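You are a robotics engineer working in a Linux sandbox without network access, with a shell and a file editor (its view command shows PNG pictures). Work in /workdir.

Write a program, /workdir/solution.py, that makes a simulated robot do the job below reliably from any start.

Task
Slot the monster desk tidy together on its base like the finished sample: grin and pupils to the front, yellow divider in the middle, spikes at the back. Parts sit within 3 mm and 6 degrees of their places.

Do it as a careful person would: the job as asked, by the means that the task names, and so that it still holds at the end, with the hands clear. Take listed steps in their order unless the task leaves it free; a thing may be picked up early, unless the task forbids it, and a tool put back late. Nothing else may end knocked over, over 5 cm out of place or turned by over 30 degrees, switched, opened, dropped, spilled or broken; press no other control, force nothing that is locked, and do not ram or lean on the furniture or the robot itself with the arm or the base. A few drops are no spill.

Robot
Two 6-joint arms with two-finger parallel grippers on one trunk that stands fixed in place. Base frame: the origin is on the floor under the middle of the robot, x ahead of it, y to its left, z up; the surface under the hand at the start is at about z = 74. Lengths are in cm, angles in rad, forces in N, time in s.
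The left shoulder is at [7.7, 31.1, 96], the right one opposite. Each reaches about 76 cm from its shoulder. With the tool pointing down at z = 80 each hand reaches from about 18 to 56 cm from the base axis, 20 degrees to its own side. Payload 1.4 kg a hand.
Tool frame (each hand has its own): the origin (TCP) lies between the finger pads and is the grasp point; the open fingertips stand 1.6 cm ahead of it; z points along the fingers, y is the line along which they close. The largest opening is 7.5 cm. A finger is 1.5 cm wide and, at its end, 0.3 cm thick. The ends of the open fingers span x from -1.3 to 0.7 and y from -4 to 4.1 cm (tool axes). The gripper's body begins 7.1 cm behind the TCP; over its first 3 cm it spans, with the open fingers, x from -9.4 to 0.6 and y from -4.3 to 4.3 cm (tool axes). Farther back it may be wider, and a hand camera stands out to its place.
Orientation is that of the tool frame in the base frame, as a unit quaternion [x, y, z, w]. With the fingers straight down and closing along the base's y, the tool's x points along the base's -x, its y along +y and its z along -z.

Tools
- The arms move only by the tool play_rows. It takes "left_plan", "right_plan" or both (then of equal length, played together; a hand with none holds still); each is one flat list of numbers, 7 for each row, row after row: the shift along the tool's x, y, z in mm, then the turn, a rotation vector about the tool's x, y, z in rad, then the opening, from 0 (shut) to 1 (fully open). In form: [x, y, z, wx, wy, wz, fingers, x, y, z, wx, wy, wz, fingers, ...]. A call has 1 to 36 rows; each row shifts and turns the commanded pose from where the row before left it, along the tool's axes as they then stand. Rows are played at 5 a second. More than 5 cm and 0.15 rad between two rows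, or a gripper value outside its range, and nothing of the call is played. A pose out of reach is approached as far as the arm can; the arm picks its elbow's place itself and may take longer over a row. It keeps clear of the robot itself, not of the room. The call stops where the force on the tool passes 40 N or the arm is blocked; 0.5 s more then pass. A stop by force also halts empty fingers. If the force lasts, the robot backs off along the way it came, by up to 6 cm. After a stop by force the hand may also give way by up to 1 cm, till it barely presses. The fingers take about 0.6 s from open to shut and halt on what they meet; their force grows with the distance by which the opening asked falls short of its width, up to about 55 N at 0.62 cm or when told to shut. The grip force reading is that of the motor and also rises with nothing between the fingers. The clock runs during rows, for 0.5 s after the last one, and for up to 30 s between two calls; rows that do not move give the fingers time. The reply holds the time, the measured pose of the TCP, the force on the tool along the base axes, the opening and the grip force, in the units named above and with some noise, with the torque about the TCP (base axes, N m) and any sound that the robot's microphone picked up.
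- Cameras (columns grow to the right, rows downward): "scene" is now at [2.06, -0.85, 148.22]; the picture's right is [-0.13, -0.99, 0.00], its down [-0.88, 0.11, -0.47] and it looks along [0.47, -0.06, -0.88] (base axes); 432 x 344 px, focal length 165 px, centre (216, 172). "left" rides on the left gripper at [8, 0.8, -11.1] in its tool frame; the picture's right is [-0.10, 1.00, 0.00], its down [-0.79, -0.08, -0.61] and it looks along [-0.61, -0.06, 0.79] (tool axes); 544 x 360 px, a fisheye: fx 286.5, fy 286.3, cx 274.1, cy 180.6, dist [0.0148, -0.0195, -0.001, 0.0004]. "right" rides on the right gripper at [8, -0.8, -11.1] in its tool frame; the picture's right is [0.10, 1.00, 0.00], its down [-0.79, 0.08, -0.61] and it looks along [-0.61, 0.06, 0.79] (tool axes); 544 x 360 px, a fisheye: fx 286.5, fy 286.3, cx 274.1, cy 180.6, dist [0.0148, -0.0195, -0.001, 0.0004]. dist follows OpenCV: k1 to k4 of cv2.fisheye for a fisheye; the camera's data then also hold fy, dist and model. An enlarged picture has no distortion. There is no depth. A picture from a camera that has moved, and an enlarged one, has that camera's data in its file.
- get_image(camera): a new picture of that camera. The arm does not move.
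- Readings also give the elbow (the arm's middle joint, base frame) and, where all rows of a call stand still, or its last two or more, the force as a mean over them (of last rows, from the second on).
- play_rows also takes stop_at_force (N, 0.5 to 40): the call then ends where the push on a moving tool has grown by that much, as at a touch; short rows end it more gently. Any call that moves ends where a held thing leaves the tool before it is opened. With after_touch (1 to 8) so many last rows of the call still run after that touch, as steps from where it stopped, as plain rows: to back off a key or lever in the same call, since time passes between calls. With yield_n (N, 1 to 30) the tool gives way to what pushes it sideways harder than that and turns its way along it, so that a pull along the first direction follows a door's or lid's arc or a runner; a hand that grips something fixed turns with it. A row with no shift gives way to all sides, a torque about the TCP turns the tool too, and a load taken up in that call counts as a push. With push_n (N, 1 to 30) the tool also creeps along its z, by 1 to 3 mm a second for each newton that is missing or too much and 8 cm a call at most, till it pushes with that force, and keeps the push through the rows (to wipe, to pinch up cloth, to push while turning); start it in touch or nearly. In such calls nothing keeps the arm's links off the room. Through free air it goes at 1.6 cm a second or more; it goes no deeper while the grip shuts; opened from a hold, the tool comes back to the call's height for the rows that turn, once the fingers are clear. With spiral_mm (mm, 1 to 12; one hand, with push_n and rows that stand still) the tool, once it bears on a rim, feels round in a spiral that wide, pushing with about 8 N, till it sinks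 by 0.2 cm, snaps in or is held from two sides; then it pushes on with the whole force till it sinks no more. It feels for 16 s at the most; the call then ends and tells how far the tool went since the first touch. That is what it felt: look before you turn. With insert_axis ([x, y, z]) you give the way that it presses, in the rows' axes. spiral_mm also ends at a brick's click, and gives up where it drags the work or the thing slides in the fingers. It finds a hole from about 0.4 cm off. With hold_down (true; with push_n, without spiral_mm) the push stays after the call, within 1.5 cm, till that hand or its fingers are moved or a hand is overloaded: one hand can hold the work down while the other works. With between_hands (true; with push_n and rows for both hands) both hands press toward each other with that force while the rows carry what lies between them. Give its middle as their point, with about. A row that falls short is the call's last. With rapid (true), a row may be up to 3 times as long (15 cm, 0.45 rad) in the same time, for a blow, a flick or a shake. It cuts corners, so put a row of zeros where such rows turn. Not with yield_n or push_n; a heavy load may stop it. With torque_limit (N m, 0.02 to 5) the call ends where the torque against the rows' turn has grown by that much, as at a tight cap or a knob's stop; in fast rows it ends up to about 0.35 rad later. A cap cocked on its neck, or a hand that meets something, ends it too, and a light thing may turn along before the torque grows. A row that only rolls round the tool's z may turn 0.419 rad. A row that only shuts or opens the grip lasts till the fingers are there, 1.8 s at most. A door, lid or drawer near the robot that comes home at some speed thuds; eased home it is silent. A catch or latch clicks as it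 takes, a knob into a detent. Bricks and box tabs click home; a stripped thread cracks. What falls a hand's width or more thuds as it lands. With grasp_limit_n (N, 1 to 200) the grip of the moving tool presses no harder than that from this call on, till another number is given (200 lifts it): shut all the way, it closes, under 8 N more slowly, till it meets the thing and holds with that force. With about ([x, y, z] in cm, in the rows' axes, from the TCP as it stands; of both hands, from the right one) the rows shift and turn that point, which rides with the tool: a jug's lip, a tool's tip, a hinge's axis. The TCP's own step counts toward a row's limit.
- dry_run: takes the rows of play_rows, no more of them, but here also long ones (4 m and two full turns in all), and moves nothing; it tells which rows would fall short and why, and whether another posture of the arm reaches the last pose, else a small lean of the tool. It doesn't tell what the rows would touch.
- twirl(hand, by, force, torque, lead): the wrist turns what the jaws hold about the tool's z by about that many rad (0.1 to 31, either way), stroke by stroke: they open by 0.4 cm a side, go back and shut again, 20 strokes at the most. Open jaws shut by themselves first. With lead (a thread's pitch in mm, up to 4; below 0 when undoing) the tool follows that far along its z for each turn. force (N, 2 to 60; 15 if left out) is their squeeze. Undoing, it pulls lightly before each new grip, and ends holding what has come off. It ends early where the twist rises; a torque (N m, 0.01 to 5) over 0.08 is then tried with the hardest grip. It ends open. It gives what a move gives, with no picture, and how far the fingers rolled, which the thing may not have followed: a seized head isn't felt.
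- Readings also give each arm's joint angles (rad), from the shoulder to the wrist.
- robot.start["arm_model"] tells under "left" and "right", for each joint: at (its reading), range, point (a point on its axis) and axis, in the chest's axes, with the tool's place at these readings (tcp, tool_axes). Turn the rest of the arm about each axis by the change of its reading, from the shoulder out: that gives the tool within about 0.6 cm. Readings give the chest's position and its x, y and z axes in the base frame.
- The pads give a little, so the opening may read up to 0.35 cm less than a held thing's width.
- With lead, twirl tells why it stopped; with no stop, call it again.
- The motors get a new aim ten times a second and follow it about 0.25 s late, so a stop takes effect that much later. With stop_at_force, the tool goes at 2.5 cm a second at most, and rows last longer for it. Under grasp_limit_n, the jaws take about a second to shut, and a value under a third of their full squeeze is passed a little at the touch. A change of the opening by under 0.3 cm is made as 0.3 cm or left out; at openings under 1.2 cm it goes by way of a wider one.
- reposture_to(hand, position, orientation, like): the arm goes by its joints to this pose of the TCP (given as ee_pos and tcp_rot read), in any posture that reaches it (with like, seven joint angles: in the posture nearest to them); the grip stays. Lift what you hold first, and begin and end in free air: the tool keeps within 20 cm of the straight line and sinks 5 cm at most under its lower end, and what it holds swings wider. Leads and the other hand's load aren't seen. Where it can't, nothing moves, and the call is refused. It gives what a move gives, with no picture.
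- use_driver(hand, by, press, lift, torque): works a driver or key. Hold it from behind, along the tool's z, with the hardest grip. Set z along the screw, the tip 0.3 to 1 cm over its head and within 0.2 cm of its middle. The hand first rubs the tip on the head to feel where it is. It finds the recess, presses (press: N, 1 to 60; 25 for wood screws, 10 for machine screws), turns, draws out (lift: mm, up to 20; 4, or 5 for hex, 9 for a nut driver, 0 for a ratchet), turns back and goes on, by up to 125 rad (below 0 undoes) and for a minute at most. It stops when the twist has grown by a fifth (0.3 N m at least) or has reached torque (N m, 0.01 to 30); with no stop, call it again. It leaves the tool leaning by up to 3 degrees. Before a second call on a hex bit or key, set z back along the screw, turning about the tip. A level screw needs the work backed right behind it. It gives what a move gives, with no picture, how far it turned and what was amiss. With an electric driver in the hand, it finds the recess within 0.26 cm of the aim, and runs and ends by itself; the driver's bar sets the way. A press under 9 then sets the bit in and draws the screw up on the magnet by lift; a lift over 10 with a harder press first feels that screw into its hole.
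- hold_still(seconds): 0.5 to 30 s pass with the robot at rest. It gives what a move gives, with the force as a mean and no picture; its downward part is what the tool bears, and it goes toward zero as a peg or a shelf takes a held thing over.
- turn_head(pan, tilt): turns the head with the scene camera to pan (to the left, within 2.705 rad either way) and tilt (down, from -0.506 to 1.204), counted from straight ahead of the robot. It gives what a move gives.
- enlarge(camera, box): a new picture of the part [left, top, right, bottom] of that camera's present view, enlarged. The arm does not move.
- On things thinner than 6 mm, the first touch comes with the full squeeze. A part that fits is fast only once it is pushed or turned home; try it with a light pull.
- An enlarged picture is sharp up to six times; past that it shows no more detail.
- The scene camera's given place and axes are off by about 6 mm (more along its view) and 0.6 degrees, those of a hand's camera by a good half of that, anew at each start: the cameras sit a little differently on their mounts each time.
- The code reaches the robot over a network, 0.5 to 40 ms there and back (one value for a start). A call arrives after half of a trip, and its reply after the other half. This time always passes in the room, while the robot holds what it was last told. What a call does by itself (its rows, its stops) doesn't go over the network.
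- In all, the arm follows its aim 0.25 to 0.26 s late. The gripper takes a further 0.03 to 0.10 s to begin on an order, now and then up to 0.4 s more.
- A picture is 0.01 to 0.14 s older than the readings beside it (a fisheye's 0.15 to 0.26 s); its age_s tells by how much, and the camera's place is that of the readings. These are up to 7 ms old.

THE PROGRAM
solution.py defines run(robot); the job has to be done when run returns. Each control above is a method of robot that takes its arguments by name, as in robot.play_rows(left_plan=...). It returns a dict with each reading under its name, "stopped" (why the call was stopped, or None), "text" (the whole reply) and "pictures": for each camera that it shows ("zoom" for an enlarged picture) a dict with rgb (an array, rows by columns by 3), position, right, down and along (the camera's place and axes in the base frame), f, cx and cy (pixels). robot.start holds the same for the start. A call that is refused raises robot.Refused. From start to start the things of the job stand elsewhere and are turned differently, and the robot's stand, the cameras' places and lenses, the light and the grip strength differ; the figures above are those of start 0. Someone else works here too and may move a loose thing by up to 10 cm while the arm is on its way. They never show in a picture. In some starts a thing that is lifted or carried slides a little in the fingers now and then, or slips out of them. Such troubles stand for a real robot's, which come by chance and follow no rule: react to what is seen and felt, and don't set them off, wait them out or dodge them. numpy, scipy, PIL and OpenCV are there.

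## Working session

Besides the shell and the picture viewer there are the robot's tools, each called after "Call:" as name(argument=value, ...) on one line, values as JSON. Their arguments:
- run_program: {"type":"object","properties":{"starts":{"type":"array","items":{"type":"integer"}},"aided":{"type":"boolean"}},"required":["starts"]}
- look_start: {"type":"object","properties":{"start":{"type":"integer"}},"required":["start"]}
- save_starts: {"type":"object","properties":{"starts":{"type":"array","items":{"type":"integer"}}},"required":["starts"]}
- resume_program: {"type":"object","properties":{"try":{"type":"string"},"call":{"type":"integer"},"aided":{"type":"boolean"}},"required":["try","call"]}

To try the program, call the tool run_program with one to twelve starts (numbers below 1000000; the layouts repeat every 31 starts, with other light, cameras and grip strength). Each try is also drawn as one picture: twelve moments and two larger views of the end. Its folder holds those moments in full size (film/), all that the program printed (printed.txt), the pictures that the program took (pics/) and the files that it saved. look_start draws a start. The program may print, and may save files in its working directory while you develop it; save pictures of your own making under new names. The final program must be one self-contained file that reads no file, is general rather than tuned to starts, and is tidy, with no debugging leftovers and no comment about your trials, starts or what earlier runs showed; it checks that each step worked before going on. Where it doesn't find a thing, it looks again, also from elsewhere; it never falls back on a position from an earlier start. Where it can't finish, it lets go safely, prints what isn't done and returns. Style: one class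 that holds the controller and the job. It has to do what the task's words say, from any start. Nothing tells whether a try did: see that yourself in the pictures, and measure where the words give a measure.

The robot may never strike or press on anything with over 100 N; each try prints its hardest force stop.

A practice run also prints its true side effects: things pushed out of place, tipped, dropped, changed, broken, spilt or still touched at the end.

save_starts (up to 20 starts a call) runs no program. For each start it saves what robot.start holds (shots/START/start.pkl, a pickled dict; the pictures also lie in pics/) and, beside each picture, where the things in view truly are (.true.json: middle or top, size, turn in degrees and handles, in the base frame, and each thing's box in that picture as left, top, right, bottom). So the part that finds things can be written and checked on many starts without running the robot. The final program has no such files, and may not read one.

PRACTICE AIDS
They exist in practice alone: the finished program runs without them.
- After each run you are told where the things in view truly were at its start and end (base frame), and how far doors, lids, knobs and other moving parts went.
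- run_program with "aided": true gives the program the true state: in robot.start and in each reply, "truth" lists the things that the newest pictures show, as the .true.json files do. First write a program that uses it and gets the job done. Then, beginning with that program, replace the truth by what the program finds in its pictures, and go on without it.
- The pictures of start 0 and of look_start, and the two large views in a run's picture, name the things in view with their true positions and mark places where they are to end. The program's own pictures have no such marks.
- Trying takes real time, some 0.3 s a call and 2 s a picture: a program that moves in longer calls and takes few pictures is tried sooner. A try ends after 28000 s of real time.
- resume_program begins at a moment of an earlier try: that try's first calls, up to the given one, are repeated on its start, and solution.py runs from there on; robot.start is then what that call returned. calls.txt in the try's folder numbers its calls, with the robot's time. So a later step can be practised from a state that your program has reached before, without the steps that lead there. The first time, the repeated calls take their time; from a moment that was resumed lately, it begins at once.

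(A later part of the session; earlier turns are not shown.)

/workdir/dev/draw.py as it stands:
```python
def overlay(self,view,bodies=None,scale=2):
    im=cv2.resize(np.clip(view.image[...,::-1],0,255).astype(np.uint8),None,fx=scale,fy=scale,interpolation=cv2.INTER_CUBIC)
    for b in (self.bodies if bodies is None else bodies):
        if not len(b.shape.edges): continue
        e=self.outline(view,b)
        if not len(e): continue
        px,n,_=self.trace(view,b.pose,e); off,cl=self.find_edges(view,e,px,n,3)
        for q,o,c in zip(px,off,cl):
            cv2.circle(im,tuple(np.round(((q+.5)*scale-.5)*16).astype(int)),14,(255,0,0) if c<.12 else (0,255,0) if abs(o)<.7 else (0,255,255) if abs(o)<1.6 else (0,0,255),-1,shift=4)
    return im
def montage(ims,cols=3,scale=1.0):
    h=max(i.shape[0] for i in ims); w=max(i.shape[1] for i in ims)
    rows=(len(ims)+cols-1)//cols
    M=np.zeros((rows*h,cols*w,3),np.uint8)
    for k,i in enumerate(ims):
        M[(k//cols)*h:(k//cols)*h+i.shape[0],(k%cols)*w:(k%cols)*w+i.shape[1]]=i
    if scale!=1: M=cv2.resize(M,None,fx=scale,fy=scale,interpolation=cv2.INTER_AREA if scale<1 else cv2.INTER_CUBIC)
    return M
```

View /workdir/v/m.png

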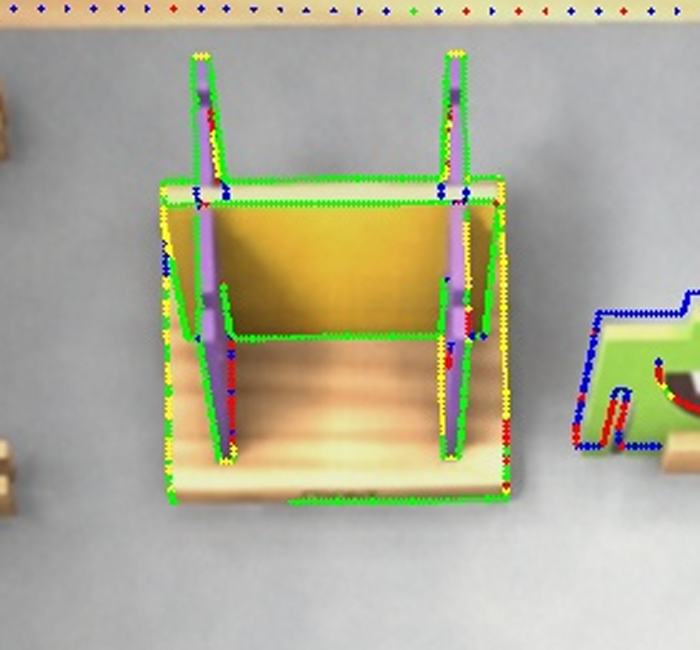

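```bash
cd /workdir; wc -l src/*; cp -r src bak/src_1110; cat dev/build.sh; cat dev/x12.py; cat dev/x5.py
```

```text
   475 src/10_head.py
   133 src/20_class.py
   251 src/30_vision.py
   267 src/40_survey.py
   251 src/50_motion.py
   207 src/60_plan.py
   339 src/70_job.py
     4 src/90_tail.py
  1927 total
#!/bin/bash
# build.sh [experiment file]: dev build with logging; without an argument, the final program
cd /workdir
if [ -z "$1" ]; then cat src/*.py > solution.py; else cat $(ls src/*.py | grep -v 90_) dev/draw.py dev/harness.py $1 > solution.py; fi
python3 -c "import ast;ast.parse(open('solution.py').read())"
# drop tests: opens the fingers briefly during the first seconds of chosen parts' trips
import random
class Dropper(Dev):
    armed=None
    def take(s,hand,body,grasp):
        first=not body.holder
        if first and s.todo.get(body.kind,0)>0:
            s.todo[body.kind]-=1; s.armed=[hand,body,body.pose[:3,3].copy(),s.rnd.choice([2.6,3,3.3,4.5,5,6,7,8,10,12]),]
        super().take(hand,body,grasp)
    def play(s,hand,path=(),opening=None,still=0,**o):
        path=np.reshape(path,(-1,6))
        if s.armed and s.armed[0]==hand and s.armed[1].holder==hand and len(path):
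            _,body,p0,d=s.armed; a=s.arms[hand]
            tools=arm_chain(hand,path)[0]; far=length(tools[:,:3,3]-a.reading[:3,3]+body.pose[:3,3]-p0)>d
            if far.any():
                k=far.argmax()+1; s.armed=None; w=a.width
                super().play(hand,path[:k]); super().play(hand,path[k:k+2],opening=w+0.7,still=2)
                s.log('DROPPED',body.kind,d); super().play(hand,opening=0,still=4); return False
        return super().play(hand,path,opening,still,**o)
def run(robot):
    j=Dropper(Counter(robot)); j.rnd=random.Random(int(1000*robot.start['left_ee_pos'][0]+10*robot.start['right_ee_pos'][2]))
    j.todo=dict(divider=1,spiked=1); j.todo[j.rnd.choice(['side','face'])]=1; j.todo['eye']=1
    try: j.run()
    except Exception: j.log(traceback.format_exc()); print('EXC',traceback.format_exc()[-200:])
    j.log('real',round(time.time()-j.t0),'cpu',round(time.process_time()))
def experiment(j):
    j.run()
```

```bash
cd /workdir; cat src/10_head.py
```

```text
"""Slots the monster desk tidy together on its base.

The head camera finds the parts. Each part is then picked up by the hand that
can best reach both ends of its trip and is steered into place by fitting the
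parts' outlines to the pictures of both hand cameras.

Lengths are in cm and angles in rad; poses are 4 x 4 matrices. A part's own
axes are x across it, y from its front to its back and z up from its foot.
"""
import contextlib
import functools
import itertools
from types import SimpleNamespace as Record

import cv2
import numpy as np
from numpy.linalg import inv as inverse
from scipy.linalg import block_diag
from scipy.spatial import ConvexHull
from scipy.spatial.transform import Rotation

DEGREE = np.pi / 180
X, Y, Z = np.eye(3)
HANDS = {"left": 1, "right": -1}
OTHER = {"left": "right", "right": "left"}

# The arms.
SHOULDER = np.array([6.0, 30.0, 96.0])
SHOULDER_OFFSET, UPPER_ARM, FOREARM, ELBOW_KINK = 2.0, 26.4, 25.22, 0.24
WRIST_LINK, TOOL_LENGTH, TOOL_OFFSET = 7.39, 16.63, 4.4
JOINT_RANGE = np.array([[-2.583, 3.019], [-1.536, 2.059], [0.035, 3.054],
                        [-1.536, 1.536], [0.035, 3.107], [-2.059, 2.059]])
JOINT_PACE = np.array([32, 32, 28, 22, 22, 16])
MAX_STRETCH, MAX_OPENING, FINGERTIP = 51.0, 7.5, 1.6
TOOL_DOWN = np.diag([-1.0, 1.0, -1.0, 1.0])
# A finger's straight edge, and its sections along the tool: z, the other edge and the thickness.
FINGER_EDGE = 0.65
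FINGER = [(1.55, -0.53, 0.29), (-0.2, -1.96, 0.57), (-4.2, -6.4, 2.8), (-5.2, -9.5, 3.0),
          (-6.0, -9.5, 3.0)]
# Balls round a hand and its camera: x, y, z and radius. The robot keeps its links farther apart.
HAND_BALLS = np.array([(-4.4, 0, -12, 4.0), (-2, 2.5, -6, 4.2), (-2, -2.5, -6, 4.2),
                       (-7, 2.5, -6.5, 4.0), (-7, -2.5, -6.5, 4.0), (-0.5, 2, -0.5, 2.8),
                       (-0.5, -2, -0.5, 2.8), (3.5, 0, -13, 2.5), (8.6, 0, -11.6, 2.9)])
LINK_RADIUS = 4.8
BALL_RADII = np.r_[np.full(11, LINK_RADIUS), HAND_BALLS[:, 3]]
KEEP_OUT = np.r_[np.full(11, LINK_RADIUS + 2.0), HAND_BALLS[:, 3]]
# The trunk, with a margin: x and z of its platform's front edge, and x and radius of the neck.
PLATFORM_EDGE, NECK_X, NECK_RADIUS = (16.0, 87.0), -8.0, 12.0
MAP_SCALE, GRIP_FORCE, LIGHT_GRIP, PRESS, EASING, LIFT = 9.0, 40.0, 8.0, 1.2, 0.9, 3.6
LEANS, EYE_LEANS = np.array([4, 7, 10]) * DEGREE, np.array([16, 24]) * DEGREE
MAX_MOVES, MAX_ATTEMPTS = 25, 12
HANDY_X, MAX_DRAG = 53.3, 4.2
PARKING = {"left": (19.0, 38.0, 100.0), "right": (19.0, -46.0, 100.0)}

# The kit.
TABLE_Z, BOARD_Z = 74.0, 74.9
THICKNESS, SLOT_WIDTH, CHAMFER = 0.6, 0.68, 0.15
BASE_HEIGHT, GROOVE_DEPTH, GROOVE_X, GROOVE_LENGTH = 1.4, 0.7, 5.0, 11.35
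WALL_HEIGHT, SLOT_PITCH, TAB_X, TAB_HEIGHT = 8.0, 4.0, 2.6, 1.2
EYE_RADIUS, EYE_MIDDLE, EYE_THICKNESS = 1.68, 1.3, 1.58

# Colour classes and their typical red, green and blue.
GREY, WOOD, PURPLE, ORANGE, YELLOW, GREEN, UNKNOWN = range(7)
TINTS = np.array([[0, 0, 0], [0.72, 0.57, 0.4], [0.576, 0.389, 0.72], [0.882, 0.441, 0.168],
                  [0.773, 0.611, 0.17], [0.573, 0.764, 0.298]])
HUES, GLARE = np.array([0, 36, 274, 20, 52, 85]), 240


def doubt(cm, degrees):
    """Standard errors along and about a body's own three axes."""
    return np.r_[np.ones(3) * cm, np.ones(3) * degrees * DEGREE]


# An arm's unknowns: its joints' offsets, its trunk's pose and its camera's mount.
ARM_DOUBT = np.r_[np.array([0.8, 0.7, 0.8, 2.0, 2.0, 2.6]) * DEGREE,
                  doubt(0.6, 0.7), doubt((0.3, 0.3, 0.45), 0.4)]
HEAD_DOUBT, MODEL_DOUBT = doubt((0.5, 0.5, 0.9), 0.6), doubt(0.015, 0.12)
SEATED_DOUBT = doubt((0.02, 0.02, 0.002), (0.7, 0.03, 0.2))


def shift(x=0.0, y=0.0, z=0.0):
    pose = np.eye(4)
    pose[:3, 3] = x, y, z
    return pose


def turn(vector, about=(0.0, 0.0, 0.0)):
    pose = np.eye(4)
    pose[:3, :3] = cv2.Rodrigues(np.asarray(vector, float))[0]
    pose[:3, 3] = about - pose[:3, :3] @ about
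    return pose


def frame(x_axis, y_axis, z_axis, origin):
    left, _, right = np.linalg.svd(np.array([x_axis, y_axis, z_axis], float).T)
    pose = shift(*origin)
    pose[:3, :3] = left @ right
    return pose


def place(pose, points):
    """Points carried by one pose, or by each of a stack of poses."""
    moved = np.asarray(points, float) @ np.swapaxes(pose[..., :3, :3], -1, -2)
    return moved + (pose[:3, 3] if pose.ndim == 2 else pose[:, None, :3, 3])


def gap(pose, goal):
    """The shift and the rotation vector, in common axes, from a pose to a goal."""
    rotation = Rotation.from_matrix(goal[:3, :3] @ pose[:3, :3].T).as_rotvec()
    return np.r_[goal[:3, 3] - pose[:3, 3], rotation]


def stepped(pose, step):
    """The pose at the far end of a gap."""
    return shift(*step[:3]) @ turn(step[3:], pose[:3, 3]) @ pose


def twist(step):
    return shift(*step[:3]) @ turn(step[3:])


def adjoint(pose):
    """Turns a small step in the pose's own axes into one about the room's origin."""
    axes = pose[:3, :3]
    return np.block([[axes, np.cross(pose[:3, 3], axes.T).T], [np.zeros((3, 3)), axes]])


def dot(vectors, others):
    return (vectors * others).sum(axis=-1)


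def length(vectors):
    return np.linalg.norm(vectors, axis=-1)


def unit(vectors):
    return vectors / (length(vectors)[..., None] + 1e-12)


def arm_plane(heading):
    """The level directions along and across an arm with this heading."""
    outward = np.multiply.outer(np.cos(heading), X) + np.multiply.outer(np.sin(heading), Y)
    return outward, np.cross(Z, outward)


def link(pitch, outward):
    return np.sin(pitch)[..., None] * outward + np.cos(pitch)[..., None] * Z


def arm_angles(hand, tools):
    """The joint angles for tool poses, and by how much they keep within the arm's reach."""
    side, across, ahead = HANDS[hand], tools[..., :3, 0], tools[..., :3, 2]
    wrist = tools[..., :3, 3] - TOOL_OFFSET * across - TOOL_LENGTH * ahead - SHOULDER * (1, side, 1)
    heading = np.arctan2(wrist[..., 1], wrist[..., 0])
    outward, sideways = arm_plane(heading)
    pitch = np.arctan2(dot(ahead, outward), ahead[..., 2]) % (2 * np.pi)
    span = wrist - SHOULDER_OFFSET * outward - WRIST_LINK * link(pitch, outward)
    bend = (dot(span, span) - UPPER_ARM ** 2 - FOREARM ** 2) / (2 * UPPER_ARM * FOREARM)
    bend = np.arccos(np.clip(bend, -1, 1))
    lift = np.arctan2(dot(span, outward), span[..., 2]) - np.arctan2(
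        FOREARM * np.sin(bend), UPPER_ARM + FOREARM * np.cos(bend))
    unrolled = np.cross(sideways, link(pitch, outward))
    roll = np.arctan2(dot(np.cross(unrolled, across), ahead), dot(unrolled, across))
    angles = np.stack([-side * heading, lift, bend + ELBOW_KINK, pitch - lift - bend - ELBOW_KINK,
                       np.arccos(np.clip(-side * dot(ahead, sideways), -1, 1)), -side * roll], -1)
    slack = np.minimum(angles - JOINT_RANGE[:, 0], JOINT_RANGE[:, 1] - angles).min(axis=-1)
    return angles, np.minimum(slack, (MAX_STRETCH - length(span)) / 10)


def arm_chain(hand, angles):
    """The tool pose for joint angles, and each joint's place and axis."""
    side = HANDS[hand]
    heading, lift, bend, flex, swing, roll = np.moveaxis(angles, -1, 0)
    outward, sideways = arm_plane(-side * heading)
    last = link(lift + bend + flex, outward)
    joints = SHOULDER * (1, side, 1) + np.cumsum(np.stack(
        [0 * last, SHOULDER_OFFSET * outward, UPPER_ARM * link(lift, outward),
         FOREARM * link(lift + bend - ELBOW_KINK, outward), WRIST_LINK * last, 0 * last], -2), -2)
    ahead = np.sin(swing)[..., None] * last - side * np.cos(swing)[..., None] * sideways
    unrolled = np.cross(sideways, last)
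    across = (np.cos(roll)[..., None] * unrolled
              - side * np.sin(roll)[..., None] * np.cross(ahead, unrolled))
    tools = np.tile(np.eye(4), angles.shape[:-1] + (1, 1))
    tools[..., :3, :] = np.stack([across, np.cross(ahead, across), ahead, joints[..., 5, :]
                                  + TOOL_OFFSET * across + TOOL_LENGTH * ahead], -1)
    axes = [0 * last - side * Z, sideways, sideways, sideways, -side * unrolled, -side * ahead]
    return tools, joints, np.stack(axes, -2)


def solid(corners, colour=UNKNOWN):
    """A convex body as its corners and its outward planes."""
    corners = np.asarray(corners, float)
    planes = np.unique(ConvexHull(corners).equations.round(5), axis=0)
    return Record(corners=corners, planes=planes, colour=colour)


def block(xs, ys, zs):
    return solid(list(itertools.product(xs, ys, zs)))


def plate(outline, thickness):
    return solid([(x, y, z) for x, z in outline for y in (-thickness / 2, thickness / 2)])


def edge(start, end, face, other_face, colour, mark=False, pitch=0.2):
    """Spots along an edge: place, direction, two face normals, colour and kind.

    The rim of a dark mark has the surface's normal and the way into the mark.
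    """
    start, end = np.asarray(start, float), np.asarray(end, float)
    count = max(1, round(length(end - start) / pitch))
    spots = start + (np.arange(count)[:, None] + 0.5) / count * (end - start)
    shared = np.r_[unit(end - start), face, other_face, colour, mark]
    return np.c_[spots, np.tile(shared, (count, 1))]


def prism_edges(outline, thickness, colour):
    """The outer edges of a plate whose outline runs anticlockwise in x and z."""
    corners = np.array([(x, 0.0, z) for x, z in outline])
    sides = np.roll(corners, -1, axis=0) - corners
    normals = unit(np.cross(Y, sides))
    half, edges = Y * thickness / 2, []
    for i, (corner, side) in enumerate(zip(corners, sides)):
        edges += [edge(corner + s * half, corner + side + s * half, s * Y, normals[i], colour)
                  for s in (-1, 1)]
        if sides[i - 1] @ normals[i] > 1e-6:
            edges.append(edge(corner - half, corner + half, normals[i - 1], normals[i], colour))
    return edges


def mark_edges(corners, normal, colour):
    corners = np.asarray(corners, float)
    edges = []
    for start, end in zip(corners, np.roll(corners, -1, axis=0)):
        inward = unit(np.cross(normal, end - start))
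        inward *= np.sign(inward @ (corners.mean(axis=0) - start))
        edges.append(edge(start, end, normal, inward, colour, mark=True))
    return edges


def shape(solids, edges=(), colour=None):
    for piece in solids if colour else ():
        piece.colour = colour
    corners = np.vstack([piece.corners for piece in solids])
    low, high = corners.min(axis=0), corners.max(axis=0)
    return Record(solids=solids, edges=np.vstack([np.zeros((0, 14)), *edges]), low=low, high=high,
                  middle=(low + high) / 2, radius=length(high - low) / 2,
                  box=block(*zip(low, high)))


def skin(solids, pitch):
    """Points spread over the surfaces of these solids."""
    points = []
    for piece in solids:
        for corners in piece.corners[ConvexHull(piece.corners).simplices]:
            count = int(2 * length(corners - np.roll(corners, 1, axis=0)).max() / pitch) + 1
            a, b = np.triu_indices(count + 1)
            points.append(np.c_[a, b - a, count - b] @ corners / count)
    points = np.vstack([piece.corners for piece in solids] + points)
    return points[np.unique(np.round(points / pitch), axis=0, return_index=True)[1]]


def placed_edges(pose, edges):
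    axes = edges[:, 3:12].reshape(-1, 3, 3) @ pose[:3, :3].T
    return np.c_[place(pose, edges[:, :3]), axes.reshape(-1, 9), edges[:, 12:]]


def joined(pieces):
    """One shape from pairs of a shape and its pose."""
    solids = [solid(place(pose, part.corners), part.colour)
              for piece, pose in pieces for part in piece.solids]
    return shape(solids, [placed_edges(pose, piece.edges) for piece, pose in pieces])


def slot_outline(x, mouth, end):
    """A slot's corners in their anticlockwise order round the panel."""
    way = np.sign(end - mouth)
    half = way * SLOT_WIDTH / 2
    near = [(half + way * CHAMFER, mouth), (half, mouth + way * CHAMFER), (half, end)]
    return [(x - dx, z) for dx, z in near] + [(x + dx, z) for dx, z in near[::-1]]


def comb(half_width, slots, heights):
    """The teeth between a panel's slots."""
    cuts = [x + s * SLOT_WIDTH / 2 for x in slots for s in (-1, 1)]
    return [block(xs, (-THICKNESS / 2, THICKNESS / 2), heights)
            for xs in np.reshape([-half_width, *cuts, half_width], (-1, 2))]


def side_shape():
    half, top = 5.6, GROOVE_DEPTH + WALL_HEIGHT
    floor, slots = top - WALL_HEIGHT / 2, (-SLOT_PITCH, 0.0, SLOT_PITCH)
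    outline = [(-half, 0), (half, 0), (half, top)]
    for x in slots[::-1]:
        outline += slot_outline(x, top, floor)
    outline.append((-half, top))
    solids = comb(half, [], (0, floor)) + comb(half, slots, (floor, top))
    return shape(solids, prism_edges(outline, THICKNESS, PURPLE), PURPLE)


def cross_shape(colour, top, crests=(), marks=()):
    half, roof, slots = 6.6, WALL_HEIGHT / 2 + 0.04, (-GROOVE_X, GROOVE_X)
    outline = [(-half, 0), *slot_outline(slots[0], 0, roof), *slot_outline(slots[1], 0, roof),
               (half, 0), (half, top), *itertools.chain(*crests), (-half, top)]
    solids = comb(half, slots, (0, roof)) + comb(half, [], (roof, top))
    solids += [plate(crest, THICKNESS) for crest in crests]
    return shape(solids, prism_edges(outline, THICKNESS, colour) + list(marks), colour)


def face_shape():
    top, tip = WALL_HEIGHT, WALL_HEIGHT + TAB_HEIGHT
    tabs = [[(x + 0.6, top), (x + 0.6, tip - 0.12), (x + 0.5, tip), (x - 0.5, tip),
             (x - 0.6, tip - 0.12), (x - 0.6, top)] for x in (TAB_X, -TAB_X)]
    grin = [(3.83 * np.cos(a), -THICKNESS / 2, 6.0 - 3.6 * np.sin(a))
            for a in np.linspace(0, np.pi, 19)]
    return cross_shape(GREEN, top, tabs, mark_edges(grin, -Y, GREEN)[:-1])


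def spiked_shape():
    spikes = [[(x + 2.0, 9.5), (x, 12.0), (x - 2.0, 9.5)] for x in (4.4, 0.0, -4.4)]
    return cross_shape(ORANGE, 9.5, spikes)


def eye_shape():
    start = np.arcsin(EYE_MIDDLE / EYE_RADIUS)
    outline = [(EYE_RADIUS * np.cos(a), EYE_MIDDLE + EYE_RADIUS * np.sin(a))
               for a in np.linspace(-start, np.pi + start, 25)]
    socket = [(-0.65, -0.35, 0), (0.65, -0.35, 0), (0.65, 0.35, 0), (-0.65, 0.35, 0)]
    edges = prism_edges(outline, EYE_THICKNESS, GREY) + mark_edges(socket, -Z, GREY)
    return shape([plate(outline[::3], EYE_THICKNESS)], edges)


def base_shape():
    half, depth, top = 7.48, 13.56, BASE_HEIGHT
    outline = [(-half, 0.02), (half, 0.02), (half, top - 0.02), (-half, top - 0.02)]
    edges = prism_edges(outline, depth, WOOD)
    for x in (-GROOVE_X, GROOVE_X):
        edges += mark_edges([(x + a * SLOT_WIDTH / 2, b * GROOVE_LENGTH / 2, top)
                             for a, b in ((-1, -1), (1, -1), (1, 1), (-1, 1))], Z, WOOD)
    return shape([plate(outline, depth)], edges)


def board_shape():
    low = TABLE_Z - BOARD_Z
    outline = [(-41.0, low), (41.0, low), (41.0, 0), (-41.0, 0)]
    return shape([plate(outline, 32.0)], [part[::6] for part in prism_edges(outline, 32.0, GREY)])


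@functools.lru_cache(maxsize=64)
def gripper_shape(opening):
    solids = [block((-9.6, 0.8), (-4.5, 4.5), (-9.3, -6.0)),
              block((-9.4, -1.3), (-3.1, 3.1), (-20.0, -9.3))]
    edges = []
    for side in (-1, 1):
        levels = np.array([[(x, side * (opening / 2 + y), z) for x in (back, FINGER_EDGE)
                            for y in (0, thickness)] for z, back, thickness in FINGER])
        solids += [solid([*upper, *lower]) for upper, lower in zip(levels, levels[1:])]
        tip, pad = levels[:2]
        edges += [edge(tip[2], tip[3], X, Z, GREY, pitch=0.02),
                  edge(tip[3], pad[3], X, side * Y, GREY, pitch=0.1),
                  edge(tip[2], tip[0], -side * Y, Z, GREY),
                  edge(tip[0], pad[0], -side * Y, -X, GREY)]
    return shape(solids, edges)


@functools.lru_cache(maxsize=64)
def gripper_probes(opening):
    """Points and balls, as x, y, z and radius, that stand for the gripper and its camera."""
    solids = gripper_shape(opening).solids
    tips = [piece for piece in solids if piece.corners[:, 2].max() > -1]
    points = np.vstack([skin(tips, 0.55), skin(solids, 1.5)])
    camera = [(8.6, 0, -11.6, 2.7), (5.5, 0, -13.0, 1.8), (2.5, 0, -13.0, 1.8)]
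    return np.vstack([np.c_[points, np.zeros(len(points))], camera])


def arm_balls(hand, angles):
    """The centres of balls that enclose an arm: eleven along its links, then the hand's."""
    tools, joints, _ = arm_chain(hand, angles)
    links = [(joint, share) for joint in (1, 2) for share in np.arange(0.2, 1.1, 0.2)] + [(3, 1)]
    centres = [joints[:, joint] * (1 - share) + joints[:, joint + 1] * share for joint, share in links]
    return np.concatenate([np.stack(centres, 1), place(tools, HAND_BALLS[:, :3])], axis=1)


def room_between(sets, others, radii):
    """The least gap between each set of balls and one other such set."""
    return (length(sets[:, :, None] - others) - radii - radii[:, None]).min(axis=(1, 2))


SHAPES = {"base": base_shape(), "side": side_shape(), "divider": cross_shape(YELLOW, WALL_HEIGHT),
          "spiked": spiked_shape(), "face": face_shape(), "eye": eye_shape(),
          "board": board_shape(),
          "stand": shape([block((-3.0, 3.0), ys, (0, 2.0)) for ys in ((-1.2, -0.36), (0.36, 1.2))])}
# Round the board: the table, the window wall on the left and other people's things on the right.
SHAPES["room"] = shape([block((-99, 99), (-60, 70), (-20, TABLE_Z - BOARD_Z)),
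                        block((-99, -55), (-70, 70), (-20, 99)),
                        block((54.5, 99), (-10, 70), (-20, 10))])
WORK_AREA = shift(47.0, 0, BOARD_Z) @ turn(-Z * np.pi / 2)
FURNITURE = ("board", "room")
PANEL_COLOURS = {"side": PURPLE, "divider": YELLOW, "spiked": ORANGE, "face": GREEN}

# Each seat's kind of part and its pose on the base.
SEATS = {
    "right side": ("side", shift(GROOVE_X, 0, BASE_HEIGHT - GROOVE_DEPTH) @ turn(Z * np.pi / 2)),
    "left side": ("side", shift(-GROOVE_X, 0, BASE_HEIGHT - GROOVE_DEPTH) @ turn(Z * np.pi / 2)),
    "divider": ("divider", shift(0, 0, BASE_HEIGHT)),
    "spikes": ("spiked", shift(0, SLOT_PITCH, BASE_HEIGHT)),
    "face": ("face", shift(0, -SLOT_PITCH, BASE_HEIGHT)),
    "left eye": ("eye", shift(-TAB_X, -SLOT_PITCH, BASE_HEIGHT + WALL_HEIGHT)),
    "right eye": ("eye", shift(TAB_X, -SLOT_PITCH, BASE_HEIGHT + WALL_HEIGHT)),
}
SHAPES["sample"] = joined([(SHAPES["base"], np.eye(4))]
                          + [(SHAPES[kind], pose) for kind, pose in SEATS.values()])
HALF_TURN, QUARTER_TURN = turn(Z * np.pi), turn(X * np.pi / 2)
# For each kind: the heights over its seat at which it enters a joint, and the seats that bear it.
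CROSS_JOINT = ((WALL_HEIGHT, WALL_HEIGHT / 2), ("left side", "right side"))
JOINTS = {"side": ((GROOVE_DEPTH,), ()), "eye": ((TAB_HEIGHT,), ("face",)),
          "divider": CROSS_JOINT, "spiked": CROSS_JOINT, "face": CROSS_JOINT}
# How loose parts may be found: upright, on either face, rolled over or leaning on something.
STEADY_RESTS = [np.eye(4), QUARTER_TURN, inverse(QUARTER_TURN)]
EYE_RESTS = STEADY_RESTS + [turn(Y * roll * DEGREE) for roll in (70, 125, 180)]
PANEL_RESTS = STEADY_RESTS + [turn(X * lean * DEGREE) @ turn(Y * edge_down * np.pi / 2)
                              for lean in (25, -25, 50, -50, 72, -72) for edge_down in range(4)]


def pinches(spot, ahead, closing, width, opening, cost, lean=0.0, firm=True):
    """The two grasps, in a part's axes, whose fingertips reach a spot."""
    return [Record(pose=frame(np.cross(way, ahead), way, ahead, spot - FINGERTIP * ahead),
                   width=width, opening=opening, cost=cost, lean=lean, firm=firm)
            for way in (closing, -closing)]


def panel_grasps(kind, top, places, flank, slot, tooth):
    """Pinches of a panel's faces from all round, and of its outer teeth for when it lies flat.

    A leaning pinch reaches farther, and pulls the panel straight as it is lifted.
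    """
    half, grasps = SHAPES[kind].high[0], []
    holds = [(x, top - 1.3, 0, lean, 0.12 * (abs(x) - min(np.abs(places))) + 5 * abs(lean) + 100 * lean ** 2)
             for x in places for lean in np.r_[0, LEANS, -LEANS]]
    for side in (-1, 1):
        holds += [(side * (half - 1.0), flank, -side * 90, 0, 1), (side * 2, 1.3, 180, 0, 1)]
    for (x, z, inward, lean, cost), tilt in itertools.product(holds, np.arange(-70, 71, 10) * DEGREE):
        ahead = np.sin(inward * DEGREE + tilt) * X - np.cos(inward * DEGREE + tilt) * Z
        spot = np.array([x, 0, z + 2.5 * abs(lean)]) + 1.4 * ahead
        grasps += pinches(spot, ahead, Y, THICKNESS, 2.2 + 3 * abs(lean), cost + 0.5 * tilt ** 2, lean)
    width = half - slot - SLOT_WIDTH / 2
    for side, face, tilt in itertools.product((-1, 1), (-1, 1), np.arange(-70, 71, 10) * DEGREE):
        spot = np.array([side * (half - width / 2), face * (0.2 - 0.6 * abs(np.sin(tilt))), tooth])
        ahead = face * np.cos(tilt) * Y + np.sin(tilt) * Z
        grasps += pinches(spot, ahead, X, width, width + 0.32, 4 + 3 * tilt ** 2, firm=False)
    return grasps


def eye_grasps():
    """Pinches of an eye's faces and of its rim, from all round."""
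    grasps, middle = [], EYE_MIDDLE * Z
    for angle in np.arange(48) * np.pi / 24:
        ahead = np.sin(angle) * X - np.cos(angle) * Z
        cost = 0.3 * (1 - np.cos(angle))
        for lean in np.r_[0, EYE_LEANS, -EYE_LEANS] if np.cos(angle) > 0.7 else [0]:
            grasps += pinches(middle + (0.7 - 2 * abs(lean)) * ahead, ahead, Y, EYE_THICKNESS,
                              2.9 + 2 * abs(lean), cost + 12 * abs(lean), lean)
        ahead = np.sin(angle) * Y - np.cos(angle) * Z
        for depth in (0.25, 0.8):
            grasps += pinches(middle + depth * ahead, ahead, X, 2 * EYE_RADIUS, 4.5, cost + 1.1 - depth)
    return grasps


GRASPS = {"side": panel_grasps("side", GROOVE_DEPTH + WALL_HEIGHT, (2, -2), 3.0, SLOT_PITCH, 6.6),
          "divider": panel_grasps("divider", WALL_HEIGHT, (0, 2, -2, 4, -4), 6.0, GROOVE_X, 1.9),
          "spiked": panel_grasps("spiked", 10.0, (0, 2, -2, 4, -4), 10.1, GROOVE_X, 1.9),
          "face": panel_grasps("face", WALL_HEIGHT, (0, 2, -2, 4, -4), 6.0, GROOVE_X, 1.9),
          "eye": eye_grasps()}
```

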